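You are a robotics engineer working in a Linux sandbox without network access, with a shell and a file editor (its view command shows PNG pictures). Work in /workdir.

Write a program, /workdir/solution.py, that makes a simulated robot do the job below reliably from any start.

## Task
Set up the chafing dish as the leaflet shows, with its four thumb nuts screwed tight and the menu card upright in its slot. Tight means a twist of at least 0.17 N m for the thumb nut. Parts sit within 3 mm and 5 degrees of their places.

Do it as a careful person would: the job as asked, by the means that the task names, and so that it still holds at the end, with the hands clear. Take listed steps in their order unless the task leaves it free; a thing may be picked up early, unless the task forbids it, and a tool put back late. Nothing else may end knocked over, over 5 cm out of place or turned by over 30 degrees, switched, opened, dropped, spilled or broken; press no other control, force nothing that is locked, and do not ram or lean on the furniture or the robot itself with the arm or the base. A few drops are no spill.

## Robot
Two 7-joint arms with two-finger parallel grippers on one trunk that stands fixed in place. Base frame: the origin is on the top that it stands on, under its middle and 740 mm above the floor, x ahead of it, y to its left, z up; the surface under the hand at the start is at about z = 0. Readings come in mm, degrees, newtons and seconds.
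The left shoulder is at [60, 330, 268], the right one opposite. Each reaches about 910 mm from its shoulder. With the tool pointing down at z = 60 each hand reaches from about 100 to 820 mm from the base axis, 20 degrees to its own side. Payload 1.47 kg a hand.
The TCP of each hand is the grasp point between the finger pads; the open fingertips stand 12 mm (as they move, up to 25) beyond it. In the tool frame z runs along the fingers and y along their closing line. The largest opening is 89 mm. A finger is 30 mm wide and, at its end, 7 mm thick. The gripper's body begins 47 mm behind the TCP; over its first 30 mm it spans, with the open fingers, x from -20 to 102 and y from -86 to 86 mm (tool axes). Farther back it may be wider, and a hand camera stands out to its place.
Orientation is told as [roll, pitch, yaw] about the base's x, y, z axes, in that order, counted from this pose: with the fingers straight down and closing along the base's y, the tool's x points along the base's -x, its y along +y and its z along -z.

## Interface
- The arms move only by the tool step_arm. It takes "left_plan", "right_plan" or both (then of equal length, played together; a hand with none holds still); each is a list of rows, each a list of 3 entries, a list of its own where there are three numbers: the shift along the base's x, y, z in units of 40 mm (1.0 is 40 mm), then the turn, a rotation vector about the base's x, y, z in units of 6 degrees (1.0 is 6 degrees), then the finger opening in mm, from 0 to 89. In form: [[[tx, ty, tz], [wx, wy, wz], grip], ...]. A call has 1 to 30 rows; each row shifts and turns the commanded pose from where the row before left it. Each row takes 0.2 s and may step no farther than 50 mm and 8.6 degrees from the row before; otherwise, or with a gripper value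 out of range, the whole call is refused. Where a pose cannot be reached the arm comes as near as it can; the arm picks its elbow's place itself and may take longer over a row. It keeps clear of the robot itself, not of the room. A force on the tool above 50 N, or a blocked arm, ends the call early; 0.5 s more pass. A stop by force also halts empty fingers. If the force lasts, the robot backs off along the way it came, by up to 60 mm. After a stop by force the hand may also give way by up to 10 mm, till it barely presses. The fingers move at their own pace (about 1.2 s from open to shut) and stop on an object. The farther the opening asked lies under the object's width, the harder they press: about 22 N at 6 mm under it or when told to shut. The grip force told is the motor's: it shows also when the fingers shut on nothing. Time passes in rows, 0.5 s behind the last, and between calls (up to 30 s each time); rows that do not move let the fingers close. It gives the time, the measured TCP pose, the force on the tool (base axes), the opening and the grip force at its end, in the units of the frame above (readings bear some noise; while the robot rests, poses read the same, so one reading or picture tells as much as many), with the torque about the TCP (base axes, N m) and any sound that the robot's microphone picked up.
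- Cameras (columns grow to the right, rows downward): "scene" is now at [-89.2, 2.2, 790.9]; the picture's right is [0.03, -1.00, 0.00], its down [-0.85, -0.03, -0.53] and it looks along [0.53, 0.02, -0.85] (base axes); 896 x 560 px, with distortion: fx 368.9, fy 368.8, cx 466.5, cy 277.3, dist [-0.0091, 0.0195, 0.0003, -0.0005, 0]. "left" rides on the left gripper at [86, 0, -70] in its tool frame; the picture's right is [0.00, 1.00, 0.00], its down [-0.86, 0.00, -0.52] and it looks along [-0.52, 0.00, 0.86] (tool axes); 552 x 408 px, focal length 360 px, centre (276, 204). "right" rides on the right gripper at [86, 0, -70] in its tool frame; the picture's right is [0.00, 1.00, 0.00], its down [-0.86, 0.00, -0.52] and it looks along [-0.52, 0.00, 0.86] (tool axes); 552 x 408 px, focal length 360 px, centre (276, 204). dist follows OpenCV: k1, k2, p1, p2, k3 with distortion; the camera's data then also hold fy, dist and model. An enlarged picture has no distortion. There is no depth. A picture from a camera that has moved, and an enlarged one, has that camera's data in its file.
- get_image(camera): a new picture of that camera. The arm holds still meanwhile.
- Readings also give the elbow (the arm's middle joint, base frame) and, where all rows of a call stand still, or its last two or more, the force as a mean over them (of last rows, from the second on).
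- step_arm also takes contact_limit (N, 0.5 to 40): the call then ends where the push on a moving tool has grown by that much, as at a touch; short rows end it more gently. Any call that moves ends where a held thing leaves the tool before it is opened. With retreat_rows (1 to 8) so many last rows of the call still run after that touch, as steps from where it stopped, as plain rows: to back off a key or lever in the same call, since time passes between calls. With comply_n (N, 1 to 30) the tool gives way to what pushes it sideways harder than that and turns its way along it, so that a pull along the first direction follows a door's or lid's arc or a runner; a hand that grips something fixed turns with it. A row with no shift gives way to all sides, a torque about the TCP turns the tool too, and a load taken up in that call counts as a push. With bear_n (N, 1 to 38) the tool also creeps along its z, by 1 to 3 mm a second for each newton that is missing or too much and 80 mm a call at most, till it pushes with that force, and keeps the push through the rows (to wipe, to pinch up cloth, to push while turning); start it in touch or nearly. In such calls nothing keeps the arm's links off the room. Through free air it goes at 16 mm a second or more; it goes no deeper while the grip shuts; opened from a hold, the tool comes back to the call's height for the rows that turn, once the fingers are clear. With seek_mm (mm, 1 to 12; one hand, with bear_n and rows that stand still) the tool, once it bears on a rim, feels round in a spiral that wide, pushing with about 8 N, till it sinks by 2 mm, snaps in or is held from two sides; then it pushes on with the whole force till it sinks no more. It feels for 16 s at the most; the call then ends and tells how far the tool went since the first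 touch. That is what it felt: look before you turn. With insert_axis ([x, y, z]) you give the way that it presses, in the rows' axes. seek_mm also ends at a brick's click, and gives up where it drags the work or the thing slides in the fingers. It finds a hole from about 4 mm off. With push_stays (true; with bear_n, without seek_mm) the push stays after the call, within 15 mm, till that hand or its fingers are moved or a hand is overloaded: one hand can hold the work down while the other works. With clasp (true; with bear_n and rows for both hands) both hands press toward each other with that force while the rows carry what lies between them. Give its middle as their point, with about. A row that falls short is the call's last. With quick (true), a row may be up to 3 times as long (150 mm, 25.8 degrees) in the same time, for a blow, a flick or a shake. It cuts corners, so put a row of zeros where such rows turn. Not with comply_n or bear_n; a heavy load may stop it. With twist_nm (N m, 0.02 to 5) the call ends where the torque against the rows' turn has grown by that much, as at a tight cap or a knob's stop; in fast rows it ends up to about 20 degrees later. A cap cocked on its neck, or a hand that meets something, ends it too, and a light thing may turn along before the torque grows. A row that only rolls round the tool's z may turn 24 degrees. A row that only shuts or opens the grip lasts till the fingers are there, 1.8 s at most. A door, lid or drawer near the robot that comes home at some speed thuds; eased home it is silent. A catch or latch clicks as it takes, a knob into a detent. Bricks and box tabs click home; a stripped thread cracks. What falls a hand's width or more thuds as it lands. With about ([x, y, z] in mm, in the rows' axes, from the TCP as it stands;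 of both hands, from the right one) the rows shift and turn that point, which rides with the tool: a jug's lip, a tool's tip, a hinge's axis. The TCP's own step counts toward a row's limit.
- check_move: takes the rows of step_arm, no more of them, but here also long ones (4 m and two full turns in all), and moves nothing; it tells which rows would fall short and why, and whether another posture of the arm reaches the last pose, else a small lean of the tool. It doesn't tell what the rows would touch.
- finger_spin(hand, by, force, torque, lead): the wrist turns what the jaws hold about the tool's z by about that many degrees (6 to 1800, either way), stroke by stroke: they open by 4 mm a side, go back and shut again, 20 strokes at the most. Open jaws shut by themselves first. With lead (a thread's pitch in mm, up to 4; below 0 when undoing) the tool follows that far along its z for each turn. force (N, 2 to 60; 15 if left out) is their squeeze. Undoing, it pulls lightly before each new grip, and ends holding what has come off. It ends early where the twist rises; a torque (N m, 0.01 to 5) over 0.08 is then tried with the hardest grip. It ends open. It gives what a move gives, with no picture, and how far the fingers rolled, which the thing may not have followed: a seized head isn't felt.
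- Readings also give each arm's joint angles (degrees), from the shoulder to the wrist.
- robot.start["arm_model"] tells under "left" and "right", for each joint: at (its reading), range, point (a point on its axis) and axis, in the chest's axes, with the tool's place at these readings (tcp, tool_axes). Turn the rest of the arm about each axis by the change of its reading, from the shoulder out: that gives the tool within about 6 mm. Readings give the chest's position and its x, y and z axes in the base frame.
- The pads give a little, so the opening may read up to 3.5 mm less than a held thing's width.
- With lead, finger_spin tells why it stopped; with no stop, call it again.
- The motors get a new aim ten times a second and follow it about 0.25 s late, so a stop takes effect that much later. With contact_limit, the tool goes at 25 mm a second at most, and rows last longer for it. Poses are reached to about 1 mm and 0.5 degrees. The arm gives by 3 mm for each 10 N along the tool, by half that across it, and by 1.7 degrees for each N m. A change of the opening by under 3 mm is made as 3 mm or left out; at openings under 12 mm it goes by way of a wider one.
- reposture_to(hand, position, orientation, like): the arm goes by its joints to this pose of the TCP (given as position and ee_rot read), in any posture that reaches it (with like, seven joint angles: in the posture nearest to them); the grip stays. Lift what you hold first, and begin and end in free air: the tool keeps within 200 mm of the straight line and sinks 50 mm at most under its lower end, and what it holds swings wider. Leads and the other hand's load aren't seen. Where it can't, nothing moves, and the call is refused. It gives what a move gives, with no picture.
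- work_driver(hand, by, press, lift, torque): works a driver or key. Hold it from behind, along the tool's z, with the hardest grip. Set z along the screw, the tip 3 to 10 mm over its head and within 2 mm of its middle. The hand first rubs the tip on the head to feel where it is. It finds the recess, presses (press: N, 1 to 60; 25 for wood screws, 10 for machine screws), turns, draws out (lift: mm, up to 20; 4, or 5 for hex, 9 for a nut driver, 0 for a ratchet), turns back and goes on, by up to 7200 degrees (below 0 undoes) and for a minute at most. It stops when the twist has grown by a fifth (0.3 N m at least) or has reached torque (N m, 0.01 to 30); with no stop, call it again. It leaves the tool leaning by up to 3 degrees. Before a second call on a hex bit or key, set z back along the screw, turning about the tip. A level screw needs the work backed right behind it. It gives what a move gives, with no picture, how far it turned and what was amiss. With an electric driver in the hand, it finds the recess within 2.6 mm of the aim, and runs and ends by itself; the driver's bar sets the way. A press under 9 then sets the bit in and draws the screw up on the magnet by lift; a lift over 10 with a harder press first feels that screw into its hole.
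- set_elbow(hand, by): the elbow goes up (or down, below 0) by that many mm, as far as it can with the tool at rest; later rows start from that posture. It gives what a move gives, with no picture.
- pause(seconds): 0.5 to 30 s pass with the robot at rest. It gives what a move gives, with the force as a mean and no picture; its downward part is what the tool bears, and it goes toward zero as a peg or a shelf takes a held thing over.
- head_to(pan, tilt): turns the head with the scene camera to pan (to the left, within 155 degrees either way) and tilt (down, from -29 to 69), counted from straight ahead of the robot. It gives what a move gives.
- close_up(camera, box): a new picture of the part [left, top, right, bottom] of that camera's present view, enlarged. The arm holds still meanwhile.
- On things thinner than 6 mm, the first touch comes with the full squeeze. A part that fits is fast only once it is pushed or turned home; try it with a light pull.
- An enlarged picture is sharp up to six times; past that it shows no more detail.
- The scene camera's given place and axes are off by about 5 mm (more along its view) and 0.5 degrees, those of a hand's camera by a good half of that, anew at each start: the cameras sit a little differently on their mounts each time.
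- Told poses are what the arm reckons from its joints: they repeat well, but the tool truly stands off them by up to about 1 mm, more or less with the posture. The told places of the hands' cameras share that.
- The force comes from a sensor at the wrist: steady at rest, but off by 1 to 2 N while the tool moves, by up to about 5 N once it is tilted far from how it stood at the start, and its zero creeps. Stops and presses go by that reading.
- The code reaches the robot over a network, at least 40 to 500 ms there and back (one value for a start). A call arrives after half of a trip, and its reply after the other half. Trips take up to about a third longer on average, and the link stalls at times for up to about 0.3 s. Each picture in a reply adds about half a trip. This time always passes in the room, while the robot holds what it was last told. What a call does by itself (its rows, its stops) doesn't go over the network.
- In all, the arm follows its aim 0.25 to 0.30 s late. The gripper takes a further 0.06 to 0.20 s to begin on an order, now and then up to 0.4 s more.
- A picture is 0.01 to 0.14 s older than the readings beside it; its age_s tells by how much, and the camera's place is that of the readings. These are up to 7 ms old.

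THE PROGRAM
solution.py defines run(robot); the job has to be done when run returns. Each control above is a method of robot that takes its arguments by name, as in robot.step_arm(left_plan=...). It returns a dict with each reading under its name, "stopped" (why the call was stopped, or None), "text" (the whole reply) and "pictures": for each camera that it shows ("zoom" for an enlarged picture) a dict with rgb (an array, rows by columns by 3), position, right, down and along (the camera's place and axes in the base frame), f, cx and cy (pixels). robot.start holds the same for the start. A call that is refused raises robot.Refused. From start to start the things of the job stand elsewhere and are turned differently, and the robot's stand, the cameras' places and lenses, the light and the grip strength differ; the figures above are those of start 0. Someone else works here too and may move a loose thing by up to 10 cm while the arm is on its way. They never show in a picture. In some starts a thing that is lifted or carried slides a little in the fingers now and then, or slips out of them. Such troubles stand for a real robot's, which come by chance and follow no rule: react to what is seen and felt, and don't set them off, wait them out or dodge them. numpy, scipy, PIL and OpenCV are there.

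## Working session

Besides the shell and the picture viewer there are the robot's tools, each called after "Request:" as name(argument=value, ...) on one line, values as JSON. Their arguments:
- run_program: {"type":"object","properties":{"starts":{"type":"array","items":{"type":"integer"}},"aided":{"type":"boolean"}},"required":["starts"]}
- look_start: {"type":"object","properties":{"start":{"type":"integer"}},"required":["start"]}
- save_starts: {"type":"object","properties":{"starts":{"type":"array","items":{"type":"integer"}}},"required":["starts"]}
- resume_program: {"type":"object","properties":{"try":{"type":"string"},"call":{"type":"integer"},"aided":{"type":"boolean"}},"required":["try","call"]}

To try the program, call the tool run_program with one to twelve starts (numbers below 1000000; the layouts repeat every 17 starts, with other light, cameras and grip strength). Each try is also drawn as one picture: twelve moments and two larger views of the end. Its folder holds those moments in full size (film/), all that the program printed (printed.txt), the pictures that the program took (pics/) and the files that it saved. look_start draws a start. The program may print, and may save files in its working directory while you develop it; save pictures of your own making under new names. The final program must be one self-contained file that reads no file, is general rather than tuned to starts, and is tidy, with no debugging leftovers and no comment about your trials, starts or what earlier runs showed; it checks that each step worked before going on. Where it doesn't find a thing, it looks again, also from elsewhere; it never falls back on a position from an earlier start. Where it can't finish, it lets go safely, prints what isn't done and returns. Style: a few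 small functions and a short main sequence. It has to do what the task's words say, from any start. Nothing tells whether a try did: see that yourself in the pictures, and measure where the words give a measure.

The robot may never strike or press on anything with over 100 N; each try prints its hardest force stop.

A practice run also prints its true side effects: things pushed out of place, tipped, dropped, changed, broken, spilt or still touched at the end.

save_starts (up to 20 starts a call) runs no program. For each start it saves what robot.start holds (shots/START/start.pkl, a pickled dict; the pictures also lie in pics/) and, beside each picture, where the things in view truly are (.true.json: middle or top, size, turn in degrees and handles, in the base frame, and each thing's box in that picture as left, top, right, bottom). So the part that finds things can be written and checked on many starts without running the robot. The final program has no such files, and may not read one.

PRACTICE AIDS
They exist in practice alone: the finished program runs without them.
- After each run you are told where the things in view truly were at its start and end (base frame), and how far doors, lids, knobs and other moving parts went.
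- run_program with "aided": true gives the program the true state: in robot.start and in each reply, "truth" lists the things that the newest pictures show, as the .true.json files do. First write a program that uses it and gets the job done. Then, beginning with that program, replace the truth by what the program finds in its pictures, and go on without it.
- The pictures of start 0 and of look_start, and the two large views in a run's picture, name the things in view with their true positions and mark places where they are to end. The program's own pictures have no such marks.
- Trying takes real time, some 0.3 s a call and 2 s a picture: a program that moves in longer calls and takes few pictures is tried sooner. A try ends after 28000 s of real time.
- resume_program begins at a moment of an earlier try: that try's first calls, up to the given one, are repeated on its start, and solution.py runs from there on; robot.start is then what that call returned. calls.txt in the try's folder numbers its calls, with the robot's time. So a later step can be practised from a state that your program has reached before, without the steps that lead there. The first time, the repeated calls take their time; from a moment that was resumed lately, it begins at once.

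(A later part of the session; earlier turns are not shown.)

```bash
cd /workdir && cat src/h_steps.py
```

```text
# ---------------------------------------------------------------- the steps

TIGHT = 0.27
LOOSE_FITS = (PAN, DISH, LID)                       # their seats don't centre them
SHIFTS = [point[:2] for far in (30, 50, 70) for point in circle(far, 0)[::3]]


def loose_parts(cell, kind):
    return [part for part in cell.of(kind) if part.root is not cell.tray]


def draw_nearer(cell, part, seat):
    """Slides a large part to where it is easier to take; for the frame, the pan is slid out of its way first."""
    if part.kind is FRAME and bother(cell, part, seat) > 120:
        for pan in loose_parts(cell, PAN):
            ease(cell, pan, SHIFTS, lambda: 2 * max(0, 80 - gap_between(pan.solids, part.solids)))
    if ease(cell, part, SHIFTS, lambda: bother(cell, part, seat)):
        review(cell)


def fetch(cell, seat):
    """Takes up a part for the seat, one that has fallen on other things first; tells which arm has it."""
    complete(cell, [seat.kind])
    for part in loose_parts(cell, seat.kind):
        if part.kind.size > 200 and part.pose[2, 3] < 1:
            draw_nearer(cell, part, seat)
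    for _ in range(6):
        loose = loose_parts(cell, seat.kind)
        astray = [part for part in loose if not part.base and (part.pose[2, 3] > 1 or lean(part.pose) > 1)]
        for parts in filter(None, [[part] for part in astray] + [[part for part in loose if part not in astray]]):
            plan = plan_move(cell, parts, seat.pose, seat.rise)
            if plan:
                pick(plan)
                return plan.arm
            if relay(cell, parts[0], seat):
                review(cell)
                break
        else:
            break
    for part in loose_parts(cell, seat.kind)[:1]:
        part.lost = True
    raise Trouble(f"no {seat.kind.name} can be brought to its place")


def lies_in(part, seat, slack, tilt=4, high=3):
    """Whether the part lies in the seat: within `slack` sideways, twice as many degrees turned, `tilt` and `high`."""
    miss = inv(nearest_like(part.kind, seat.pose, part.pose)) @ part.pose
    return (norm(miss[:2, 3]) < slack and abs(miss[2, 3]) < high and lean(miss) < tilt
            and abs(heading(miss[:3, 0])) < 2 * slack)


def note_seated(part, seat):
    """Notes the part as seated; one that fits loosely is taken to be where it was seen."""
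    goal = nearest_like(part.kind, seat.pose, part.pose)
    part.pose = levelled(part.pose, goal[2, 3]) if part.kind in LOOSE_FITS else goal
    part.base, part.lost = seat.base, False


def gauge(cell, part, picture):
    """Measures in one picture just how the tray, the frame and a part on them lie to each other."""
    for other in cell.of(part.kind):
        before = other.pose
        if 90 < distance(before, part.pose) < 120 and refit(cell, [other], [picture], NEAR, reach=3):
            if distance(before, other.pose) > 1.5:  # it was jostled, and is centred anew
                other.base = None
    stand = cell.group(cell.tray)
    for body in [[part]] + [[one for one in stand if one.kind in kinds] for kinds in ((FRAME, NUT), (TRAY, CAN))]:
        refit(cell, body, [picture], STILL, reach=2)


def inspect(arm, seat, part):
    """Sees that the part has gone into its seat, and just where it sits."""
    cell, part.pose, part.base = arm.cell, nearest_like(part.kind, seat.pose, part.pose), None
    picture = overlook(arm, part, cell.tray.pose[:3, 1]) if part.kind.size > 100 else arm.look()
    sight(arm, picture, seat.pose[2, 3])
    pictures = [arm.look(part.corners) if part.kind is NUT else picture] + head_views(cell, part)
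    found = refit(cell, [part], pictures, [2, 2, 0.5, 0.3, 0.3, 2])
    if not (found and lies_in(part, seat, 6) and (found.quality > 0.6 or part.kind in (CAN, LEG, NUT))):
        raise missing(part)
    if part.kind in LOOSE_FITS:
        part.pose = levelled(part.pose, seat.pose[2, 3])
        gauge(cell, part, picture)


def place_on_tray(cell, seat):
    """The seat of a part that fits loosely, as it would be with all the parts under it centred."""
    x, _, z = (inv(cell.tray.pose) @ seat.pose)[:3, 3]
    return replace(seat, base=cell.tray, local=pose(53 * round(x / 53), 0, z))


def halfway(cell, seat):
    """The seat of a part that fits loosely, moved halfway to its place on the tray."""
    T = (seat.pose + nearest_like(seat.kind, place_on_tray(cell, seat).pose, seat.pose)) / 2
    return replace(seat, local=inv(seat.base.pose) @ levelled(T, T[2, 3]))


def centre(cell, seat, part):
    """Slides a part that fits loosely till it is near both the middle of its seat and its place on the tray."""
    seats = seat, place_on_tray(cell, seat)
    while part.nudges < 5 and not all(lies_in(part, one, 2 + 0.1 * part.nudges) for one in seats):
        part.nudges += 1
        goal = nearest_like(part.kind, halfway(cell, seat).pose, part.pose)
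        plan = plan_drag(cell, part, goal)
        if plan:
            cell.park(but=plan.arm)
            drag(plan, goal)
            inspect(plan.arm, seat, part)


def put_part(cell, seat):
    part = next((part for part in loose_parts(cell, seat.kind) if lies_in(part, seat, 6, 2.5)), None)
    if not part:
        arm = fetch(cell, seat)
        part = arm.load
        deliver(arm, halfway(cell, seat) if part.kind in LOOSE_FITS else seat)
        part.lost = True
        withdraw(arm)
        inspect(arm, seat, part)
    if part.kind in LOOSE_FITS:
        centre(cell, seat, part)
    note_seated(part, seat)


def spin_tight(arm, seat):
    """Spins the nut between the fingers down its stud till it is tight, unwinding the wrist for each go."""
    upright, unwound = seat.pose @ from_above(0, 0, 5, 0, 24.5)[4].grasp, min(UNWOUND, arm.side * arm.joints[6])
    for _ in range(6):
        back, level = arm.side * arm.joints[6] - unwound, max(arm.tool[2, 3], upright[2, 3])
        for _ in range(2 if back > 15 else 0):
            glide(arm, pose(*seat.pose[:2, 3], level, heading(-arm.tool[:3, 0]) + back / 2) @ DOWN)
        reply = arm.order("finger_spin", hand=arm.name, by=1080, force=15, torque=TIGHT, lead=1)
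        arm.opening = arm.gap
        if "torque asked" in (reply["stopped"] or ""):
            return
    raise Trouble("the thumb nut doesn't get tight")


def put_nut(cell, seat):
    start = Seat(NUT, seat.base, seat.local @ pose(z=6), 3, 2.2)
    nut, arm = next((nut for nut in loose_parts(cell, NUT) if lies_in(nut, start, 8, 10, 8)), None), None
    if not nut:
        arm = fetch(cell, start)
        nut = arm.load
        deliver(arm, start)
        arm.load, nut.lost = None, True
        if lean(arm.tool @ DOWN) > 3:
            withdraw(arm)
            arm.park()
            arm = None
    if not arm:
        nut.pose = levelled(start.pose, np.clip(nut.pose[2, 3], seat.pose[2, 3], start.pose[2, 3]))
        upright = [hold for hold in NUT.holds if lean(hold.grasp @ DOWN) < 1]
        plan = plan_move(cell, [nut], nut.pose, RISE, upright, False)
        if not plan:
            raise Trouble("the thumb nut can't be reached from straight above")
        approach(plan)
        arm = plan.arm
    spin_tight(arm, seat)
    withdraw(arm)
    inspect(arm, seat, nut)
    note_seated(nut, seat)


def beside_slot(cell, y, z, gap):
    """Brings a hand to the slot's side of the stand, the fingers' narrow sides at y and their tips at z on the tray."""
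    ways = []
    for arm, tilt in product(cell.arms, range(-28, 9, 4)):
        local = pose(0, y, z, 90, tilt) @ DOWN @ pose(x=15.5, z=-fingertip(gap))
        way = arm.access(cell.tray.pose @ local, gap, 60, arm.room())
        if way:
            ways.append((way.cost + abs(tilt) + 10 * arm.parked, arm, local, way.joints))
    if not ways:
        raise Trouble("the slot's side of the stand can't be reached")
    _, arm, local, joints = min(ways, key=itemgetter(0))
    cell.park(but=arm)
    arm.travel(joints)
    arm.stay(gap=gap)
    sight(arm, arm.look(), 0)
    glide(arm, cell.tray.pose @ local, contact_limit=4)
    return arm


def along_tray(arm, x=0, y=0, z=0):
    return shifted(arm.tool, *arm.cell.tray.pose[:3, :3] @ [x, y, z])


def leaning_seat(cell):
    """The cost and the seat of wedging the card in its slot, leaning out for the hand to clear the frame."""
    ways = []
    for angle in (15, 17, 19):
        sunk = (4.8 - 4 * np.cos(np.radians(angle))) / np.sin(np.radians(angle))
        local = SLOT @ pose(y=-2.4, z=12, roll=angle) @ pose(y=2, z=-sunk)
        seat = Seat(CARD, cell.tray, shifted(local, y=0.7), sunk, 1)
        ways.append((bother(cell, cell.of(CARD)[0], seat) + angle, seat))
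    return min(ways, key=itemgetter(0))


def set_tray(cell):
    """Draws the empty tray nearer by its rings if its slot would be hard to reach with the frame on."""
    def cost():
        cell.parts.append(Part(FRAME, cell.tray.pose @ pose(z=112)))
        price = leaning_seat(cell)[0]
        cell.parts.pop()
        return price

    if cost() > 70:
        ease(cell, cell.tray, [38 * cell.tray.pose[:2, 1]], cost)


def wedge(arm, seat):
    """Lowers the leaning card into the slot's mouth."""
    height = lower(arm, seat.pose[2, 3], 3)
    if height < -5:                                 # no touch: it lies deeper in the fingers than it seemed
        arm.carried = shifted(arm.carried, z=-8)
        raise Trouble("the menu card doesn't reach its slot")
    if height > seat.slack:
        arm.slide(along_tray(arm, y=-2), pace=0.5, bear_n=3, **PRESS)


def stand_up(arm):
    """Pushes the leaning card upright and then down; tells whether it has gone to the slot's bottom."""
    arm.slide(along_tray(arm, y=21), pace=1.5, contact_limit=3)
    for y, z in ((-5, 0), (0, 25), (18, 0)):
        glide(arm, along_tray(arm, 0, y, z))
    arm.slide(along_tray(arm, z=-22), pace=2, contact_limit=4)
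    return arm.tool[2, 3] - fingertip(arm.opening) < 70


def jog(arm):
    """Nudges the card, which stands between the open fingers, off either end of its slot."""
    ends = [along_tray(arm, x) for x in (-11.5, 11.5, 0)]
    for T in ends:
        arm.slide(T, pace=1.5, contact_limit=2)


def overhang(cell, picture):
    """How far the card leans toward the stand at the lower edge of the dark stripe along its top."""
    ys, edge = np.arange(-7, 7, 0.1), cell.tray.pose @ SLOT @ pose(0, -2, 50)
    grey = np.mean([picture.values(GREY, apply(edge, [[x, y, 0] for y in ys])) for x in range(-30, 31, 2)], 0)
    fall = -gaussian_filter1d(grey, 4, order=1)
    return min(ys[(fall > 0.65 * fall.max()) & (np.gradient(fall) < 0)], default=0)


def plumb(arm):
    """If the card leans on a wall of its slot, strokes its top just so far that it drops back upright."""
    for _ in range(4):
        picture = arm.look()
        sight(arm, picture, 0)
        off = overhang(arm.cell, picture)
        if abs(off) < 2.2:
            return
        arm = beside_slot(arm.cell, -94, 75, 20)
        if arm.slide(along_tray(arm, z=-13), pace=2, contact_limit=3):
            arm.slide(along_tray(arm, y=-3 * np.sign(off)), pace=0.5, bear_n=2, **PRESS)
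        glide(arm, along_tray(arm, z=RISE), pace=8)
    print("The menu card may still lean in its slot")


def put_card(cell, seat):
    """Leans the card into the slot's mouth, as the frame leaves the hand no room over it, then pushes it upright."""
    card = cell.of(CARD)[0]
    if not lies_in(card, seat, 15, 30, 15):
        leaning = leaning_seat(cell)[1]
        arm = fetch(cell, leaning)
        deliver(arm, leaning, wedge)
        card.lost = True
        withdraw(arm)
    if not lies_in(card, seat, 3, 4, 2):
        arm = beside_slot(cell, -126, 60, 20)
        card.pose, card.lost = seat.pose, True
        if not stand_up(arm):
            withdraw(arm)
            arm = beside_slot(cell, -99, 31, 89)
            jog(arm)
        withdraw(arm)
        inspect(arm, seat, card)
        plumb(arm)
    note_seated(card, seat)
```

```bash
cd /workdir && export OMP_NUM_THREADS=1 && cat ends.py && python ends.py e054.txt v | head -80 && cat t21.py t22.py && ls runs 2>/dev/null | tail; ls | head -150
```

```text
"""ends.py FILE: errors of the end state; a line: start, tray x y yaw, 4 legs, frame, pan, 2 dishes, 2 lids, card"""
import sys,numpy as np
print('      frame pan dish dish lid lid card | pan-frame dish-pan x2 lid-dish x2')
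for l in open(sys.argv[1]):
    v=np.array(l.split(),float); k,t,p=int(v[0]),v[1:4],v[4:].reshape(-1,2)@[1,1j]
    z=(p[:4]-p[:4].mean())/np.exp(1j*np.radians(t[2])); g=137*np.sign(z.real)+60j*np.sign(z.imag)
    r=np.exp(1j*(np.radians(t[2])+np.angle((z*g.conj()).sum()))); o=(p[:4].sum()+t[0]+1j*t[1]+11j*r)/5
    e=(p[4:]-o)/r; e[2:4]=sorted(e[2:4],key=np.real); e[4:6]=sorted(e[4:6],key=np.real); e-=np.array([0,0,-53,53,-53,53,-102j])[:len(e)]
    print(k,' ',*[f'{abs(x):4.1f}' for x in e],'|',*[f'{abs(e[a]-e[b]):4.1f}' for a,b in((1,0),(2,1),(3,1),(4,2),(5,3))],*(['|',*[f'{x:.1f}' for x in e[:6]]] if len(sys.argv)>2 else []))
      frame pan dish dish lid lid card | pan-frame dish-pan x2 lid-dish x2
282    0.9  0.9  1.6  1.3  2.6  2.1  0.2 |  0.0  0.8  0.3  1.0  1.0 | -0.2-0.9j -0.2-0.9j -0.9-1.3j -0.1-1.3j -1.6-2.0j 0.6-2.0j
283    0.5  1.8  2.3  0.5  0.9  1.0 |  1.4  0.5  1.9  1.4  1.4 | 0.4-0.4j 0.4-1.8j 0.4-2.3j 0.4+0.2j 0.3-0.9j -1.0+0.1j
284    0.8  0.8  1.7  0.9  1.7  1.6  0.1 |  0.0  1.3  0.3  1.0  2.2 | 0.8+0.1j 0.8+0.1j 1.4-1.0j 0.8+0.4j 0.6-1.6j -0.2-1.5j
285    0.5  1.3  1.3  1.2  1.2  1.9  0.5 |  1.0  2.3  1.9  2.0  2.0 | -0.4-0.2j -0.3-1.2j -0.9+1.0j -1.2+0.4j -0.6-1.0j -1.0-1.6j
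286    1.5  0.7  1.3  1.6  1.7  1.8  0.9 |  1.4  0.7  1.0  2.2  2.0 | 0.8-1.3j 0.7+0.1j 1.2+0.6j 1.6-0.3j 0.6-1.6j 0.3-1.8j
288    1.3  0.7  2.7  0.7  1.0  0.5  0.9 |  1.4  2.1  0.5  2.2  1.0 | -1.1-0.5j 0.3-0.7j -0.1-2.7j -0.2-0.6j 0.8-0.7j 0.5+0.0j
289    1.1  2.3  1.4  0.8  0.8  0.6  1.1 |  1.4  3.5  1.6  2.2  1.0 | -0.8-0.7j -0.8-2.2j 1.3+0.6j 0.0-0.8j -0.8+0.0j -0.6-0.1j
290    1.8  1.1  0.7  0.7  2.6  0.7  0.6 |  1.0  0.5  0.5  2.2  0.0 | 1.6-1.0j 0.6-1.0j 0.5-0.5j 0.6-0.5j -0.4-2.5j 0.6-0.5j
291    1.2  1.2  0.6  0.7  0.5  1.7  0.6 |  0.0  1.4  1.2  1.0  1.0 | -1.2+0.3j -1.2+0.3j 0.2+0.5j -0.4-0.6j -0.5-0.2j -1.1-1.3j
292    0.6  0.5  0.9  0.1  1.9  2.9  1.3 |  1.0  0.8  0.4  1.4  2.8 | 0.6+0.2j -0.1-0.5j -0.9-0.3j -0.0-0.1j -0.8-1.7j 0.1-2.9j
293    1.7  1.0  1.0  0.1  1.6  1.5  0.5 |  1.0  1.9  0.9  2.2  1.4 | -1.6+0.6j -1.0-0.1j 0.9-0.4j -0.1-0.1j -1.2-0.9j -1.5+0.0j
"""error budget of first placements, from aided logs (tray axes)"""
import re,glob,numpy as np,collections
V=lambda s:np.array(re.findall(r'-?\d+\.?\d*',s),float); C=lambda v:v[0]+1j*v[1]
R=collections.defaultdict(list)
for f in sorted(glob.glob('runs/0[34]*/log.txt')):
    if f<'runs/034': continue
    L=open(f).read().replace('\n     t',' t').split('\n'); st=None
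    for l in L:
        if l.startswith('   fit burner tray') and ' OK ' in l:
            p=V(re.search(r'\((.*?)\)',l)[1]); r=np.exp(1j*np.radians(p[5])); te=C(V(l.split('err')[1])) if 'err' in l else None; tp=C(p)
            if te is not None: ttrue=tp-te
        elif l.startswith('   load') and ' OK ' in l:
            kind=l.split(' OK ')[0].split()[-1]
            st=dict(kind=kind,te=te,le=C(V(l.split('err')[1])) if 'err' in l else None,tools=[],load=C(V(re.search(r'\((.*?)\)',l)[1])),t0=tool,tp=tp)
        elif l.startswith('#') and (m:=re.search(r' t[\d.]+/\d+ (\[.*?\]) (\[.*?\])',l)):
            new=C(V(m[1]))
            if st and 'contact_limit=6' in l and 'drift' not in st: st.update(drift=new-tool,arm=l.split()[2][0],yaw=V(m[2])[2],moved=new-st['t0'])
            tool=new
        elif st and 'drift' in st and l.startswith('   fit') and st['kind']+' 1 OK' in l and 'err' in l:
            p=C(V(re.search(r'\((.*?)\)',l)[1])); e=C(V(l.split('err')[1])); fin=(p-e-ttrue)/r; fin-=53*round(fin.real/53)
            if st['kind'] in('pan','dish','lid') and st['te'] is not None and st['le'] is not None and abs(fin)<6:
                aim=(st['load']+st['moved']-st['drift']-st['tp'])/r; aim-=53*round(aim.real/53)
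                rest=fin-(aim+(st['te']-st['le']+st['drift'])/r)
                R[st['kind'],st['arm']].append([aim,st['te']/r,-st['le']/r,st['drift']/r,rest,fin,-st['le']/np.exp(1j*np.radians(st['yaw']))])
            st=None
print('               aim | stand est | -load est | drift | rest | FINAL | -load est in tool axes')
for k,v in sorted(R.items()):
    v=np.array(v); print(*k,len(v),*[f'| {m.real:4.1f}±{a:.1f} {m.imag:4.1f}±{b:.1f}' for m,a,b in zip(v.mean(0),v.real.std(0),v.imag.std(0))])
"""error of gauge (part relative to tray), from aided logs (tray axes)"""
import re,glob,numpy as np,collections
V=lambda s:np.array(re.findall(r'-?\d+\.?\d*',s),float); C=lambda v:v[0]+1j*v[1]
R=collections.defaultdict(list)
for f in sorted(glob.glob('runs/0[34]*/log.txt')):
    L=open(f).read().replace('\n     t',' t').split('\n')
    for i,l in enumerate(L):
        if l.startswith('#') and (m:=re.search(r' t[\d.]+/\d+ (\[.*?\]) (\[.*?\])',l)): yaw=V(m[2])[2]
        if l.startswith('   fit pan frame 5') and 'tray 3' in L[i+1] and all('err' in x for x in L[i-1:i+2]):
            ty=V(re.search(r'\((.*?)\)',L[i+1])[1])[5]; r=np.exp(1j*np.radians(ty)); e=[C(V(x.split('err')[1]))/r for x in L[i-1:i+2]]
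            R[L[i-1].split()[2],'OK' in L[i+1]].append([e[0]-e[2],e[1]-e[2],e[0]-e[1],e[0],e[2]])
print('part-tray | frame-tray | part-frame | part | tray')
for k,v in sorted(R.items()):
    v=np.array(v); print(*k,len(v),*[f'| {m.real:4.1f}±{a:.1f} {m.imag:4.1f}±{b:.1f}' for m,a,b in zip(v.mean(0),v.real.std(0),v.imag.std(0))])
054_start284
054_start285
054_start286
054_start287
054_start288
054_start289
054_start290
054_start291
054_start292
054_start293
__pycache__
ac2.py
acc.py
aid.py
asm.py
at.py
at2.py
at3.py
at4.py
build.sh
cal.py
cal0.pkl
cardtest.py
cj.py
cn.py
cn2.py
cnt.py
core.py
cr.py
dev.py
devsol.py
ds.py
dv.py
e054.txt
e1.py
e2.py
ends.py
ev.sh
exp.py
fake.py
fr.py
fr2.py
fr3.py
gr.py
grid.py
hits.py
iv.sh
iw.sh
kin.py
lay.py
layouts.pkl
ld.py
lg.sh
lgt.py
ll.sh
ln.py
log.txt
mc.py
mc2.py
mc3.py
meas.py
meas2.py
mk.py
mo.py
mont.py
nl.py
o
ov
pics
pl.py
pm.py
pn.py
pp.py
prog.py
qs.py
rcd.py
rec.py
rk.py
rp.py
rp2.py
rp3.py
runs
shots
sl.py
solution.py
solution_049.py
solution_051.py
solution_054.py
sp.py
src
src_051
src_054
src_ctx10
src_ctx11
src_ctx12
src_ctx13
src_ctx14
src_ctx15
src_ctx16
src_ctx5a
src_ctx7
src_ctx9
start0
sub.py
sv.py
t1.py
t10.py
t11.py
t12.py
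t13.py
t14.py
t15.py
t16.py
t17.py
t18.py
t19.py
t2.py
t20.py
t21.py
t22.py
t3.py
t4.py
t5.py
t6.py
t7.py
t8.py
t9.py
tn.py
top.py
tr.py
tune.py
tv.py
v
```

```bash
cd /workdir && cat src/b_parts.py
```

```text
# ---------------------------------------------------------------- the kit

GREY, YELLOW = 0, 1


def edge_rows(points, tangents, sign, channel):
    """Edge samples; sign tells whether the inside is higher (1) or lower (-1) in the channel, or either (0)."""
    tangents = tangents / norm(tangents, axis=1)[:, None]
    return np.c_[points, tangents, np.full(len(points), sign), np.full(len(points), channel)]


def outline(corners, count, sign, channel=GREY):
    """Samples spread evenly round a polygon that runs anticlockwise as the camera sees it."""
    sides = np.roll(corners, -1, 0) - corners
    lengths = norm(sides, axis=1)
    along = (np.arange(count) + 0.5) / count * lengths.sum()
    i = np.searchsorted(lengths.cumsum(), along)
    part = 1 - (lengths.cumsum()[i] - along) / lengths[i]
    return edge_rows(corners[i] + part[:, None] * sides[i], sides[i], sign, channel)


def oblong(width, depth, z, x=0, y=0):
    return np.array([[x + a * width / 2, y + b * depth / 2, z] for a, b in ((-1, -1), (1, -1), (1, 1), (-1, 1))])


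def slim_outline(width, depth, z, sign, channel=GREY, y=0):
    """Samples round a slim oblong, with enough of them on its ends."""
    return outline(oblong(2 * depth, depth, z, y=y), 24, sign, channel) * np.r_[width / depth / 2, np.ones(7)]


def circle(radius, z, x=0, y=0):
    a = np.radians(np.arange(0, 360, 10))
    return np.c_[x + radius * np.cos(a), y + radius * np.sin(a), np.full(len(a), z)]


def rounded(width, depth, z, radius):
    ring = circle(radius, z)
    return ring + np.sign(ring.round(6)) * [width / 2 - radius, depth / 2 - radius, 0]


def block(width, depth, foot, top, x=0, y=0, frame=EYE):
    return frame @ pose(x, y, (foot + top) / 2), np.array([width, depth, top - foot]) / 2


def disc(radius, foot, top, x=0):
    return [block(1.9 * radius, 1.1 * radius, foot, top, frame=pose(x, yaw=yaw)) for yaw in (0, 60, 120)]


def walls(width, depth, thick, foot, top, x=0, y=0):
    return ([block(thick, depth, foot, top, x + s * (width - thick) / 2, y) for s in (-1, 1)]
            + [block(width, thick, foot, top, x, y + s * (depth - thick) / 2) for s in (-1, 1)])


@dataclass(eq=False)
class Hold:
    """A way to take a part: the tool's pose in the part's frame, and the width between the pads."""
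    grasp: np.ndarray
    width: float
    cost: float
    berth: float = 14                               # the fingers come down open by this much more
    entry: float = 0                                # the hand goes in and out by this much along its fingers

    @property
    def outside(self):
        return self.grasp @ pose(z=-self.entry)


@dataclass(eq=False)
class Kind:
    name: str
    size: float
    period: int                                     # it looks the same after this turn; 0 if round
    edges: list
    solids: list
    hulls: list = field(default_factory=list)       # convex bodies seen by their silhouettes
    holds: list = field(default_factory=list)
    drags: list = field(default_factory=list)       # holds for sliding it along
    twins: list = field(default_factory=list)       # poses in which it looks nearly the same
    topples: int = 40                               # the most that it may lean after a fall
    droop: float = 0                                # how far its free end may sag in the fingers
    vague: float = 1                                # its true edges may lie this far from the ones given
    tint: float = -1                                # the least yellowness of its middle

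    @property
    def box(self):
        """The middle and the half sizes of a box round it."""
        corners = Part(self, EYE).corners
        return (corners.min(0) + corners.max(0)) / 2, np.ptp(corners, axis=0) / 2

    @property
    def span(self):
        return 2 * norm(self.box[1])


@dataclass(eq=False)
class Part:
    kind: Kind
    pose: np.ndarray
    base: "Part" = None                             # the part that it sits in or on
    lost: bool = False
    nudges: int = 0

    @property
    def root(self):
        return self.base.root if self.base else self

    @property
    def solids(self):
        return [(self.pose @ frame, half) for frame, half in self.kind.solids]

    @property
    def corners(self):
        return np.vstack([apply(frame, list(product(*zip(-half, half)))) for frame, half in self.solids])

    @property
    def middle(self):
        return apply(self.pose, self.kind.box[0])

    def moved(self, move):
        return Part(self.kind, move @ self.pose)


def turns_of(kind):
    """The turns about its upright axis after which a part looks the same."""
    return range(0, 360, kind.period or 15)


def nearest_like(kind, T, near):
    """Of the poses in which a part looks as it does at T, the one that is turned least from `near`."""
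    return min((T @ pose(yaw=yaw) for yaw in turns_of(kind)), key=lambda like: norm(turn_between(like, near)))


def fingertip(gap):
    """How far the fingertips stand beyond the TCP at this opening."""
    return np.sqrt(55 ** 2 - (gap / 2 - 9) ** 2) - 30


def pad_reach(tilt):
    """How far a tilted pad reaches under its middle."""
    return 15 * (abs(np.cos(np.radians(tilt))) + abs(np.sin(np.radians(tilt))))


def hold_at(pads, width, cost):
    return Hold(pads @ DOWN @ pose(z=15 - fingertip(width)), width, cost)


def from_above(x, y, low, yaw, width, cost=0):
    """Holds at several tilts, in which the fingers reach down to the level `low`."""
    return [hold_at(pose(x, y, low + pad_reach(tilt), yaw, tilt), width, cost + 0.8 * abs(tilt))
            for tilt in range(-48, 49, 12)]


def all_round(low, width, step=15, cost=0):
    return [hold for yaw in range(0, 360, step) for hold in from_above(0, 0, low, yaw, width, cost)]


def both_ways(x, y, low, yaw, width, cost=0):
    return [hold for s, flip in product((-1, 1), (0, 180))
            for hold in from_above(s * x, s * y, low, yaw + flip, width, cost)]


def slanted(levels, tilt, width):
    """Holds that keep the fingers off the table when the part lies on its +x side."""
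    return [hold_at(pose(min(0, width / 2 - 1 - pad_reach(tilt)), 0, z, 0, tilt + more) @ pose(yaw=flip), width,
                    45 + 4 * i + abs(more) / 2)
            for i, z in enumerate(levels) for more in (0, -8, 8) for flip in (0, 180)]


def varied(holds, move=EYE, cost=0, berth=14):
    return [Hold(move @ hold.grasp, hold.width, hold.cost + cost, berth) for hold in holds]


def tight(holds, move=EYE, cost=0):
    """The holds, and at a higher cost the same with the fingers barely open."""
    return varied(holds, move, cost) + varied(holds, move, cost + 25, 8)


def lying(width, levels, length=None):
    """Holds for taking a part that lies on its +x side out of a tight place: across it, or by its ends."""
    low = max(1.5, width / 2 - 10)
    holds = both_ways(0, 0, low, 0, width)[:18] + (both_ways(0, 0, low, 90, length)[:18] if length else [])
    return [hold for z in levels for hold in tight(holds, pose(width / 2, 0, z, pitch=-90), 100 + abs(z - levels[0]))]


def upside_down(level, width):
    """Holds for laying a round part that stands on its head on its side."""
    return [hold for yaw in range(0, 360, 30) for hold in varied(slanted([level], -135, width), pose(yaw=yaw))]


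def scooping(nut):
    """Holds for taking a nut, however it lies, out of a tight place; the flatter ones reach in under the frame."""
    floor = inv(nut.pose) @ pose(*nut.middle[:2], max(0, nut.corners[:, 2].min()))
    return [replace(hold_at(floor @ pose(yaw=yaw) @ pose(off, 0, 3 + pad_reach(tilt), 0, tilt), 22,
                            100 + 0.8 * abs(tilt) + 4 * abs(off)), entry=abs(tilt))
            for yaw, tilt, off in product(range(0, 360, 15), range(-48, 73, 12), (0, -7, 7))]


SOCKETS = [(137 * a, 60 * b) for a, b in CORNERS]
SLOT = pose(0, -102, 12)
BOARD = pose(roll=60) @ pose(y=151.5)
FLANGE = outline(oblong(236, 166, 46), 140, 1)
KNURL = np.vstack([edge_rows(circle(12.4, z), circle(0, 1), 0, GREY) for z in (2.5, 5, 7.5, 10)]
                  + [outline(circle(radius, 0), 24, 0) for radius in (2.8, 3.5, 4.2)])
CAN_UPENDED = pose(z=39.5, roll=180)

TRAY = Kind(
    "burner tray", 310, 360,
    edges=[outline(oblong(310, 202, 12, y=-11), 144, 1), slim_outline(80, 12.8, 24, 1, YELLOW, -102)]
    + [outline(oblong(16.6, 16.6, 34, x, y), 8, -1) for x, y in SOCKETS]
    + [outline(circle(30.5, 24, x), 12, -1) for x in (-55, 55)],
    solids=[block(310, 202, 0, 12, y=-11)] + walls(80, 12.8, 4, 12, 24, y=-102)
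    + [wall for x, y in SOCKETS for wall in walls(24.6, 24.6, 4, 12, 34, x, y)],
    drags=both_ways(0, 0, 14, 90, 56), twins=[pose(y=-22, yaw=180)])
CAN = Kind(
    "fuel can", 58, 0,
    edges=[outline(circle(27.75, 39.8), 36, 0), outline(circle(29.4, 4.5), 32, -1, YELLOW),
           outline(circle(29.4, 35), 32, 1, YELLOW)],
    solids=disc(29, 0, 40),
    holds=all_round(17, 58) + slanted([21], -90, 58) + lying(58, [21], 42) + upside_down(4, 58)
    + tight(all_round(17, 58, 30), pose(z=42, roll=180), 100),
    topples=100)
LEG = Kind(
    "leg", 60, 90,
    edges=[outline(oblong(15.7, 15.7, 100), 20, 0)],
    hulls=[(np.r_[oblong(15.8, 15.8, 0), oblong(15.8, 15.8, 100)], 40, 0, GREY),
           (np.r_[circle(3.1, 104), circle(3.1, 120.2), circle(2.1, 121.2)], 12, 0, GREY)],
    solids=[block(16, 16, 0, 100), block(6, 6, 100, 121)],
    holds=all_round(64, 16, 90) + all_round(79, 16, 90, 6) + slanted([80, 95, 62], -45, 16)
    + slanted([50, 25, 75], -90, 16) + lying(16, [50, 30, 70, 10, 90]),
    twins=[pose(yaw=30), pose(yaw=60), pose(z=100, roll=180)], topples=120)
FRAME = Kind(
    "pan frame", 306, 180,
    edges=[outline(oblong(306, 178, 12), 160, 1), outline(oblong(223, 153, 12), 120, -1)]
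    + [outline(circle(3.9, 12, x, y), 8, -1) for x, y in SOCKETS],
    solids=[block(41.5, 178, 0, 12, x=s * 132.25) for s in (-1, 1)]
    + [block(223, 12.5, 0, 12, y=s * 82.75) for s in (-1, 1)],
    holds=[hold for (low, cost), off in product(((-8, 0), (0.7, 4)), (0, -12, 12))
           for hold in both_ways(132.25, off, low, 90, 41.5, cost + 2 * abs(off))
           + both_ways(off, 82.75, low, 0, 12.5, cost + 2 * abs(off) + 50)],
    drags=[hold for off in (0, -30, 30, -60, 60) for hold in both_ways(132.25, off, 3, 90, 41.5, abs(off) / 6)],
    topples=64)
NUT = Kind(
    "thumb nut", 25, 0,
    edges=[outline(circle(10.65, 17.25), 16, 0), outline(circle(12.15, 12.45), 16, 0), outline(circle(4.4, 0), 12, 0)],
    hulls=[(np.r_[circle(12.3, 0), circle(12.3, 12.45), circle(10.65, 17.25), circle(3, 20)], 32, 1, YELLOW)],
    solids=disc(12.5, 0, 12.5) + disc(10.7, 12.5, 17.5),
    holds=all_round(2.5, 24.5) + slanted([18], -45, 24.5) + slanted([7], -90, 24.5) + upside_down(-2.5, 24.5),
    twins=[pose(z=20, roll=180)], topples=180, tint=0.33)
PAN = Kind(
    "water pan", 236, 180,
    edges=[FLANGE[abs(FLANGE[:, 1]) > 26], outline(rounded(215.4, 145.4, 46, 5), 100, -1)],
    solids=walls(220, 150, 3, 0, 43) + walls(236, 166, 11, 43, 46) + [block(220, 150, 0, 3)]
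    + [block(4, 50, 46, 70, x=s * 116) for s in (-1, 1)],
    holds=both_ways(116, 0, 48, 90, 4),
    drags=both_ways(116, 0, 48, 90, 4) + both_ways(0, 77.5, 34, 0, 11, 10), topples=88, droop=70)
DISH = Kind(
    "food dish", 138, 180,
    edges=[outline(rounded(95, 131, 63.5, 7), 56, -1)],
    hulls=[(np.r_[rounded(99, 135, 4, 9), rounded(101.5, 137.5, 63.5, 10)], 72, 1, GREY)],
    solids=walls(102, 138, 3.5, 0, 64) + [block(102, 138, 0, 3)],
    holds=both_ways(49, 0, 46, 90, 4) + both_ways(0, 67, 46, 0, 4, 30)
    + [hold for a, b in CORNERS for hold in from_above(49 * a, 43 * b, 46, 90 * b, 4, 8)],
    drags=both_ways(0, 67, 50, 0, 4), topples=88)
LID = Kind(
    "dish lid", 138, 180,
    edges=[outline(oblong(100, 138, 10.5), 72, 1)],
    hulls=[(np.r_[circle(12, 20), circle(12, 30)], 20, -1, GREY)],
    solids=[block(100, 138, 8, 11), block(90, 126, 0, 8)] + disc(12, 11, 31),
    holds=all_round(14, 24), drags=all_round(14, 24), topples=64)
CARD = Kind(
    "menu card", 70, 180,
    edges=[slim_outline(69, 4, 55, 1)],
    hulls=[(np.r_[oblong(70, 4, 0), oblong(70, 4, 55)], 48, 1, GREY)],
    solids=[block(70, 4, 0, 55)],
    holds=varied(all_round(43, 4, 180) + all_round(46, 4, 180, 10) + all_round(49, 4, 180, 30), berth=30))
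RACK = Kind(
    "rack", 320, 360,
    edges=[outline(oblong(190, 36, 25, x=-75), 60, 1), outline(oblong(130, 36, 5, x=85), 40, 1)],
    solids=[block(320, 36, 0, 5, x=-10), block(190, 36, 5, 25, x=-75), block(86, 18, 5, 17, x=95)],
    twins=[pose(-150, yaw=180)])
EASEL, TIPPED_EASEL = EASELS = [Kind(
    "leaflet", 426, 360,
    edges=[outline(apply(T @ BOARD, oblong(426, 304, 0)), 72, 1),
           outline(apply(T, oblong(426, 192, 3, y=96.5)), 48, 1)],
    solids=[block(426, 304, -3, 0, frame=T @ BOARD), block(426, 192, 0, 3, y=96.5, frame=T)],
    drags=[Hold(T @ BOARD @ pose(x, 142, -1.5, roll=90) @ pose(yaw=flip), 3, 0, 40)
           for x, flip in product(range(-170, 171, 85), (0, 180))],
    vague=6) for T in (pose(y=-96.5), pose(y=-132, roll=-98.9) @ pose(y=-193))]

IN_RACK = [Part(CARD, pose(95, 0, 5))] + [Part(LEG, pose(-50 * i, 0, 5)) for i in range(4)]
KIT = {TRAY: 1, RACK: 1, FRAME: 1, PAN: 1, DISH: 2, LID: 2, CAN: 2, NUT: 4}
```

```bash
cd /workdir && export OMP_NUM_THREADS=1 && python t21.py; python t22.py; cat src/f_finding.py
```

```text
               aim | stand est | -load est | drift | rest | FINAL | -load est in tool axes
dish l 28 | -0.0±0.8 -0.4±0.9 | -0.2±1.0 -0.1±0.8 |  0.4±0.8  0.3±1.1 | -0.2±0.4 -0.0±0.4 | -0.2±1.0  0.3±0.7 | -0.3±0.8  0.0±1.3 | -0.4±1.1 -0.6±0.7
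dish r 32 | -0.2±1.3  0.3±1.1 |  0.3±0.8 -0.4±0.7 | -0.1±0.9  0.3±0.8 |  0.0±0.4 -0.3±0.4 | -0.0±1.0 -0.3±0.7 |  0.1±0.9 -0.4±0.9 |  0.3±0.8  0.1±0.9
lid l 12 | -0.2±0.9 -0.2±0.7 |  0.1±1.5 -0.5±0.7 |  0.3±0.5 -0.1±0.7 | -0.2±0.4 -0.4±0.2 |  0.4±0.8  0.2±0.8 |  0.4±1.4 -1.0±0.9 | -0.3±0.5 -0.2±0.6
lid r 48 | -0.0±0.9 -0.1±0.9 | -0.3±1.0 -0.2±0.8 | -0.1±0.7 -0.1±0.8 | -0.3±0.3 -0.5±0.4 |  0.1±0.6  0.1±0.8 | -0.6±1.0 -0.8±1.1 | -0.1±0.9 -0.2±0.6
pan l 3 | -0.4±0.2  0.5±0.2 |  0.7±0.5 -0.5±0.9 |  0.2±0.3 -0.3±0.5 |  0.1±0.3 -0.5±0.4 | -0.0±0.5 -0.3±0.9 |  0.7±0.6 -1.0±0.4 | -0.3±0.5 -0.2±0.3
pan r 27 |  0.1±1.0 -0.2±1.3 | -0.2±0.7 -0.3±0.8 |  0.1±0.6  0.4±0.9 |  0.2±0.3 -0.4±0.5 | -0.0±1.0  0.6±1.3 |  0.2±1.1  0.1±0.9 |  0.4±0.9 -0.0±0.6
part-tray | frame-tray | part-frame | part | tray
dish True 68 | -0.4±0.6  0.3±0.5 | -0.2±0.8  0.3±0.6 | -0.1±0.9 -0.0±0.6 | -0.4±0.6 -0.1±0.7 | -0.1±0.7 -0.3±0.8
lid True 57 | -0.0±0.6  0.5±0.7 | -0.2±0.8  0.3±0.5 |  0.2±0.9  0.1±0.6 | -0.1±0.7 -0.1±0.6 | -0.1±0.7 -0.6±0.7
pan True 35 | -0.1±0.5  0.3±0.8 | -0.6±0.6  0.3±0.5 |  0.4±0.7 -0.0±0.7 | -0.3±0.6 -0.2±0.7 | -0.2±0.6 -0.5±0.5
# ---------------------------------------------------------------- finding things

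WORK_AREA = (30, 1050, -600, 680)
HAND_PLAY, HEAD_PLAY = [3, 3, 3, 0.4, 0.4, 0.4], [5, 5, 7, 0.5, 0.5, 0.5]   # of the cameras on their mounts
SURE = {CAN: 0.5, NUT: 0.35, RACK: 0.5, LEG: 0.45, CARD: 0.45, EASEL: 0.72, TIPPED_EASEL: 0.87}


def missing(part):
    """Notes that the part has to be looked for, and gives the trouble to raise."""
    part.lost = True
    return Trouble(f"the {part.kind.name} is not where it should be")


def is_sure(kind, found, share=1.0):
    return found.quality > max(0.35, share * SURE.get(kind, 0.6)) and found.count >= 12


def around(point, reach):
    return point[0] - reach, point[0] + reach, point[1] - reach, point[1] + reach


def within(area, point):
    return area[0] < point[0] < area[1] and area[2] < point[1] < area[3]


def area_corners(area, z=0):
    return np.array(list(product(area[:2], area[2:], [z])), float)


def covers(part, point):
    corners, local = apply(inv(part.pose), part.corners), apply(inv(part.pose), point)
    return ((corners.min(0) < local) & (local < corners.max(0)))[:2].all()


def levelled(T, z=0):
    return pose(*T[:2, 3], z, heading(T[:3, 0]))


def move_all(parts, move):
    for part in parts:
        part.pose = move @ part.pose


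def detect(cell, group, picture, area, count=1, but=()):
    """Poses on the table, clear of known things, at which the picture shows such a group of parts; the surest first."""
    kind, solids, found = group[0].kind, cell.solids(but), []
    known = [part for part in cell.parts if part not in but]
    printed = [part.corners for part in known if part.kind in EASELS]
    starts, fits = search(group, picture, area, 6 * count + 10, printed), []
    for _ in range(3 if kind in (TRAY, RACK) else 1):
        fits += [fit_from(T, group, [picture], ROUGH, None, solids, 10) for T in starts]
        fits.sort(key=QUALITY, reverse=True)
        starts = [levelled(result.move) @ twin for result in fits[:3] for twin in [EYE] + kind.twins]
    for result in fits:
        new = group[0].moved(levelled(result.move))
        shown = is_sure(kind, result) and result.count > kind.size / 6 and picture.tint(new) > kind.tint
        shown &= kind is not NUT or not blocked(new.middle[None], picture.pose[:3, 3], solids)[0]
        if shown and not any(covers(part, new.pose[:3, 3]) or covers(new, part.pose[:3, 3]) for part in known + found):
            found.append(new)
    return [part.pose for part in found]


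def refit(cell, parts, pictures, spread=ON_TABLE, axes=None, reach=6):
    """Fits the parts as one body, and takes their new poses if the pictures bear them out."""
    solids = cell.solids(but=parts)
    best = fit(parts, pictures, spread, axes, solids, 2.5)
    best = best_fit(best, parts, [EYE], 0.75, pictures, spread, axes, solids, reach)
    ring = [pose(*point) for point in circle(reach / 2.5, 0)[::6] if reach > 6]
    best = best_fit(best, parts, ring, 0.75, pictures, spread, axes, solids, 4)
    if not is_sure(parts[0].kind, best, 0.75):
        return None
    move_all(parts, best.move)
    return best


def lacking(cell, kinds=KIT):
    """Those of the kinds of which not all parts are known."""
    return [kind for kind in kinds if len(cell.of(kind)) < KIT.get(kind, 0)]


def survey(cell, picture, look, area):
    """Adds the parts of the kit that are not yet known; a nut only once a closer look bears it out."""
    for kind in lacking(cell):
        contents = IN_RACK * (kind is RACK)
        for T in detect(cell, [Part(kind, EYE)] + contents, picture, area, KIT[kind]):
            new = Part(kind, T)
            if kind in lacking(cell) and (kind is not NUT or refit(cell, [new], [look(new.corners)], reach=4)):
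                cell.parts += [new] + [Part(part.kind, T @ part.pose, new) for part in contents]


def overview(cell):
    cell.park()
    return cell.look(area_corners((120, 950, -520, 560)))


def complete(cell, kinds):
    """Sees that all parts of these kinds are known, looking from the head and then, if need be, from the hands."""
    if lacking(cell, kinds):
        survey(cell, overview(cell), cell.look, WORK_AREA)
    for arm in cell.arms:
        for y, x in product((100, 300, 500), (300, 500, 700)):
            point = np.array([x, -arm.side * y, 0])
            if lacking(cell, kinds) and (joints := arm.viewpoint(point, 450)) is not None:
                arm.travel(joints)
                survey(cell, arm.look(), arm.look, around(point, 200))
        arm.park()
    for kind in lacking(cell, kinds):
        raise Trouble(f"a {kind.name} can't be found")


def hand_views(cell, point, span, zoom=None):
    """Pictures of the point from up to three sides, by the cameras of the free hands."""
    pictures, sides = [], [0, 120, 240]
    free = [arm for arm in cell.arms if not arm.load]
    for far, arm in product((span, span + 100), sorted(free, key=lambda arm: norm(arm.tool[:2, 3] - point[:2]))):
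        for first in sides * (len(pictures) < 2):
            joints = arm.viewpoint(point, far, range(first, first + 90, 30))
            if joints is not None:
                arm.travel(joints)
                pictures.append(arm.look(zoom))
        arm.park()
    return pictures


def overlook(arm, part, facing=(0, 0, 0)):
    """A picture of the whole part from above, if possible facing this way, or else from where the hand is."""
    joints = arm.viewpoint(part.middle, 190 + part.kind.size / 2, facing=facing)
    if joints is not None:
        arm.travel(joints)
    return arm.look()


def relocate(cell, root, pictures):
    """Looks for a part, and all that is on it, that may have been moved along the table; tells whether it was found."""
    group = cell.group(root)
    upright = [part.moved(inv(root.pose)) for part in group]
    looks = FRAME if any(part.kind is FRAME for part in group) else root.kind
    for picture in pictures:
        for T in detect(cell, upright, picture, around(root.pose[:3, 3], 130), but=group):
            move_all(group, nearest_like(looks, T, root.pose) @ inv(root.pose))
            root.lost = False
            return True
    return False


def could_lie(cell, part, known):
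    """Whether the part would rest on something at its pose, and isn't a known thing, the brass slot or mere print."""
    room = Room(FURNITURE[:1] + cell.solids(but=[known]))
    if part.kind is NUT and (abs(apply(inv(cell.tray.pose @ SLOT), part.middle)) < [46, 9, 40]).all():
        return False
    return (room.clearance(np.array([frame[:3, 3] for frame, _ in part.solids] + [part.middle])) > 0
            and room.clearance(points_in(part.solids)) < 8
            and not any(covers(other, part.middle) for other in cell.parts if other.kind in EASELS)
            and all(norm(other.middle - part.middle) > 10 for other in cell.of(part.kind) if other is not known))


def likeliest(cell, part, starts, pictures):
    """The merit and the pose of the best of the fits that begin at these poses; None if none is good."""
    kind, solids, found = part.kind, cell.solids(but=[part]), []
    for start in [Part(kind, T) for T in starts]:
        result = fit([start], pictures, ANY_WAY, pose(*start.middle), solids, 3 + kind.span / 40)
        seen = start.moved(result.move)
        tinted = any(picture.tint(seen) > kind.tint for picture in pictures)
        if tinted and is_sure(kind, result, 0.95) and could_lie(cell, seen, part):
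            marks = np.mean([grain(picture, seen, solids) for picture in pictures]) if kind is NUT else 0
            found.append((result.quality + 0.035 * marks + 0.08 * (lean(seen.pose) < 6), seen.pose))
    return max(found, key=itemgetter(0), default=None)


def make_out(cell, part, point):
    """How surely and just how a part that the head sees near the point lies there; None if it is not there."""
    kind, solids = part.kind, cell.solids(but=[part])
    head = cell.look(point + oblong(1, 1, 0) * (1.6 * kind.span + 60))
    views = hand_views(cell, point, 210 + 0.6 * kind.span, point + circle(kind.span + 70, 0))
    best = likeliest(cell, part, search_anyhow(kind, [head] + views, point), views) if views else None
    if best and kind.topples > 90:
        best = likeliest(cell, part, [best[1] @ twin for twin in [EYE] + kind.twins] + tumbled(kind, best[1]), views)
    if best and kind is CAN and sum(lettering(picture, Part(CAN, best[1]), solids) for picture in [head] + views) < 0:
        return best[0], best[1] @ CAN_UPENDED
    return best


def perches(cell, part, picture, pixel):
    """Where a part that shows at the pixel may lie: at the lowest point in view, or high up on something."""
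    solids, line = cell.solids(but=[part]), picture.sightline(pixel, np.arange(10, 180, 5))
    room, line = Room(solids), line[~blocked(line, picture.pose[:3, 3], picture.fingers + solids)]
    high = [point for point in line[12:] if part.kind.size < 100 and room.clearance(point[None] - [0, 0, 20]) < 12]
    return [point for point in list(line[:1]) + high[-1:] if within(WORK_AREA, point)]


def changed_places(cell, part, picture):
    """The points, nearest to the part's last place first, at which the head sees something new of about its size."""
    changed = differences(cell.before, picture) & (picture.channels[YELLOW] > part.kind.tint)
    count, labels = cv2.connectedComponents(cv2.morphologyEx(changed.astype("u1"), cv2.MORPH_CLOSE, np.ones((13, 13))))
    points = []
    for pixels in [np.argwhere(labels == label)[:, ::-1] for label in range(1, count)]:
        extent = np.ptp(pixels, axis=0) / (part.kind.span * picture.scale(part.middle))
        if len(pixels) > 30 and norm(extent) > 0.25:
            for piece in np.array_split(pixels[pixels[:, extent.argmax()].argsort()], min(3, int(norm(extent) + 0.8))):
                points += perches(cell, part, picture, (piece.min(0) + piece.max(0)) / 2)
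    return sorted(points, key=lambda point: norm(point[:2] - part.middle[:2]))


def at_rest(cell, part, T):
    """A seen pose made exact: level if it stands on the table, with its x down if it is slim and has toppled."""
    kind = part.kind
    if kind is NUT:
        room = Room(FURNITURE[:1] + cell.solids(but=[part]))
        foot = apply(T, [[0, 0, 10]]) - [0, 0, 10 + 2.3 * norm(T[:2, 2])]
        T = shifted(T, z=next((z for z in np.arange(4, -7, -0.5) if not room.clearance(foot + [0, 0, z])), 0))
    if lean(T) < 4 and abs(T[2, 3]) < 4:
        return levelled(T)
    if lean(T) > 30 and kind.topples > 90:
        toppled = pose(*T[:3, 3], heading(T[:3, 2]), lean(T))
        return nearest_like(kind, T, toppled) if kind.period and lean(T) < 70 else toppled
    return T


def track_down(cell, part, picture):
    """The pose of a part that lies anyhow, looked for where the head's picture suggests; None if it isn't found."""
    kind, tried = part.kind, []
    flat = [] if kind in (LEG, CARD) else detect(cell, [Part(kind, EYE)], picture, WORK_AREA, but=[part])
    points = [Part(kind, T).middle for T in flat[:1]] + changed_places(cell, part, picture)[:5]
    points.insert(len(points) if part.lost and not part.base else 0, part.middle)
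    while points and len(tried) < 8:
        point = points.pop(0)
        if all(norm(point - other) > kind.span / 5 for other in tried):
            tried.append(point)
            if seen := make_out(cell, part, point):
                if seen[0] > 0.62:
                    return at_rest(cell, part, seen[1])
                points.append(Part(kind, seen[1]).middle)
    return None


def find(cell, part, picture):
    """Finds a part that has fallen or been moved, with the help of the head's picture; tells whether it was found."""
    kind = part.kind
    if kind.holds and (T := track_down(cell, part, picture)) is not None:
        move_all([other for other in cell.parts if other is part or other.base is part], T @ inv(part.pose))
        part.base, part.lost = None, False
        return True
    point = np.r_[part.pose[:2, 3], 0]
    return kind.size > 100 and not part.base and (
        relocate(cell, part, [cell.look(area_corners(around(point, 130 + kind.size / 3)))])
        or relocate(cell, part, hand_views(cell, point, 380)))


def in_plain_view(cell, part, picture):
    """Whether other things hide but little of the part in the picture."""
    return len(picture.edges([part], cell.solids(but=[part]))[1]) > 0.7 * len(picture.edges([part])[1])


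def looks_moved(cell, part, picture, changed):
    """Whether the picture has changed where the part was in plain view, and a closer look doesn't show it there."""
    pixels = picture.edges([part], cell.solids(but=[part]))[1]
    pixels = pixels[picture.inside(pixels)].astype(int)
    hidden = len(pixels) < 12 or part.base and not in_plain_view(cell, part, picture)
    if hidden or changed[pixels[:, 1], pixels[:, 0]].mean() < 0.25:
        return False
    if part.base:
        seen = fit([part], [cell.look(part.corners)], NEAR, solids=cell.solids(but=[part]))
        return not is_sure(part.kind, seen, 0.75)
    return not refit(cell, cell.group(part), [cell.look(part.corners)], reach=12)


def review(cell):
    """Sees from the head whether things still are where they were, and finds those that aren't."""
    picture, mishap = overview(cell), any(part.lost for part in cell.parts)
    changed = differences(cell.before, picture)
    for part in sorted(cell.parts, key=lambda p: (bool(p.kind.holds), not p.lost, bool(p.base), -p.kind.size)):
        if part.lost or (mishap or part.root is not cell.tray) and looks_moved(cell, part, picture, changed):
            if not find(cell, part, picture) and part.lost:
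                if part.kind is not NUT:
                    raise Trouble(f"the {part.kind.name} can't be found")
                cell.parts.remove(part)
    if not mishap:
        cell.before = picture


def calibrate(arm):
    """Finds how the hand's camera truly sits, from views of the tray from all sides; tells whether that went well."""
    cell, tray, pictures, seen = arm.cell, arm.cell.tray, [], []
    cell.park(but=arm)
    for first, x, span in ((0, 0, 330), (90, 90, 200), (180, 0, 330), (270, -90, 200)):
        joints = arm.viewpoint(apply(tray.pose, [x, -11, 12]), span, range(first, first + 90, 30))
        if joints is not None:
            arm.travel(joints)
            pictures.append(arm.look())
            if not (refit(cell, [tray], pictures[-1:], ROUGH, reach=15) or not seen and relocate(cell, tray, pictures)):
                return False
            seen.append(tray.pose)
            tray.pose = levelled(np.mean(seen, axis=0))
    if len(seen) < 2:
        return False
    for reach in (16, 6):
        found = fit([tray], pictures, [5, 5, 0.1, 0.02, 0.02, 2], None, cell.solids([tray]), reach, HAND_PLAY)
        tray.pose = levelled(found.move @ tray.pose)
    if found.quality > 0.65:
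        arm.mount = found.mount
    return arm.mount is not EYE


def calibrate_head(cell):
    """Finds how the head's camera truly sits, from the tray as the hands have seen it; tells whether that went well."""
    picture, tray = overview(cell), cell.tray
    for T in search([Part(TRAY, EYE)], picture, around(tray.middle, 80), 3):
        seen, true = apply(inv(picture.told), [Part(TRAY, T).middle, tray.middle])
        picture.pose = picture.told @ from_twist(np.r_[0, 0, 0, np.degrees(np.cross(seen, true) / (seen @ true))])
        for reach in (12, 5):
            found = fit([tray], [picture], FIXED, reach=reach, mount_spread=HEAD_PLAY)
        if found.quality > 0.6:
            cell.mount, cell.before = found.mount, picture
            return True
    return False


def note_easel(cell, picture):
    """Notes the leaflet's easel, if it is on the table, as a thing to keep clear of."""
    cell.parts += [Part(kind, T) for kind in EASELS for T in detect(cell, [Part(kind, EYE)], picture, WORK_AREA)][:1]


def get_ready(cell):
    """Finds all the parts and calibrates the cameras on the tray."""
    for arm in cell.arms:
        arm.slide(shifted(arm.tool, z=430 - arm.tool[2, 3]), pace=35)
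    cell.call("head_to", pan=0, tilt=52)
    cell.head = cell.call("get_image", camera="scene")["pictures"]["scene"]
    note_easel(cell, overview(cell))
    complete(cell, [TRAY])
    for _ in range(4):
        if all(arm.mount is not EYE or calibrate(arm) for arm in cell.arms) and calibrate_head(cell):
            break
        find(cell, cell.tray, overview(cell))
    else:
        raise Trouble("the cameras can't be calibrated on the burner tray")
    cell.parts = cell.of(TRAY)
    note_easel(cell, cell.before)
    complete(cell, [kind for kind in KIT if kind is not NUT])
    cell.spots = [part.moved(EYE) for part in cell.parts if part.kind not in (TRAY, RACK) and not part.base]
```

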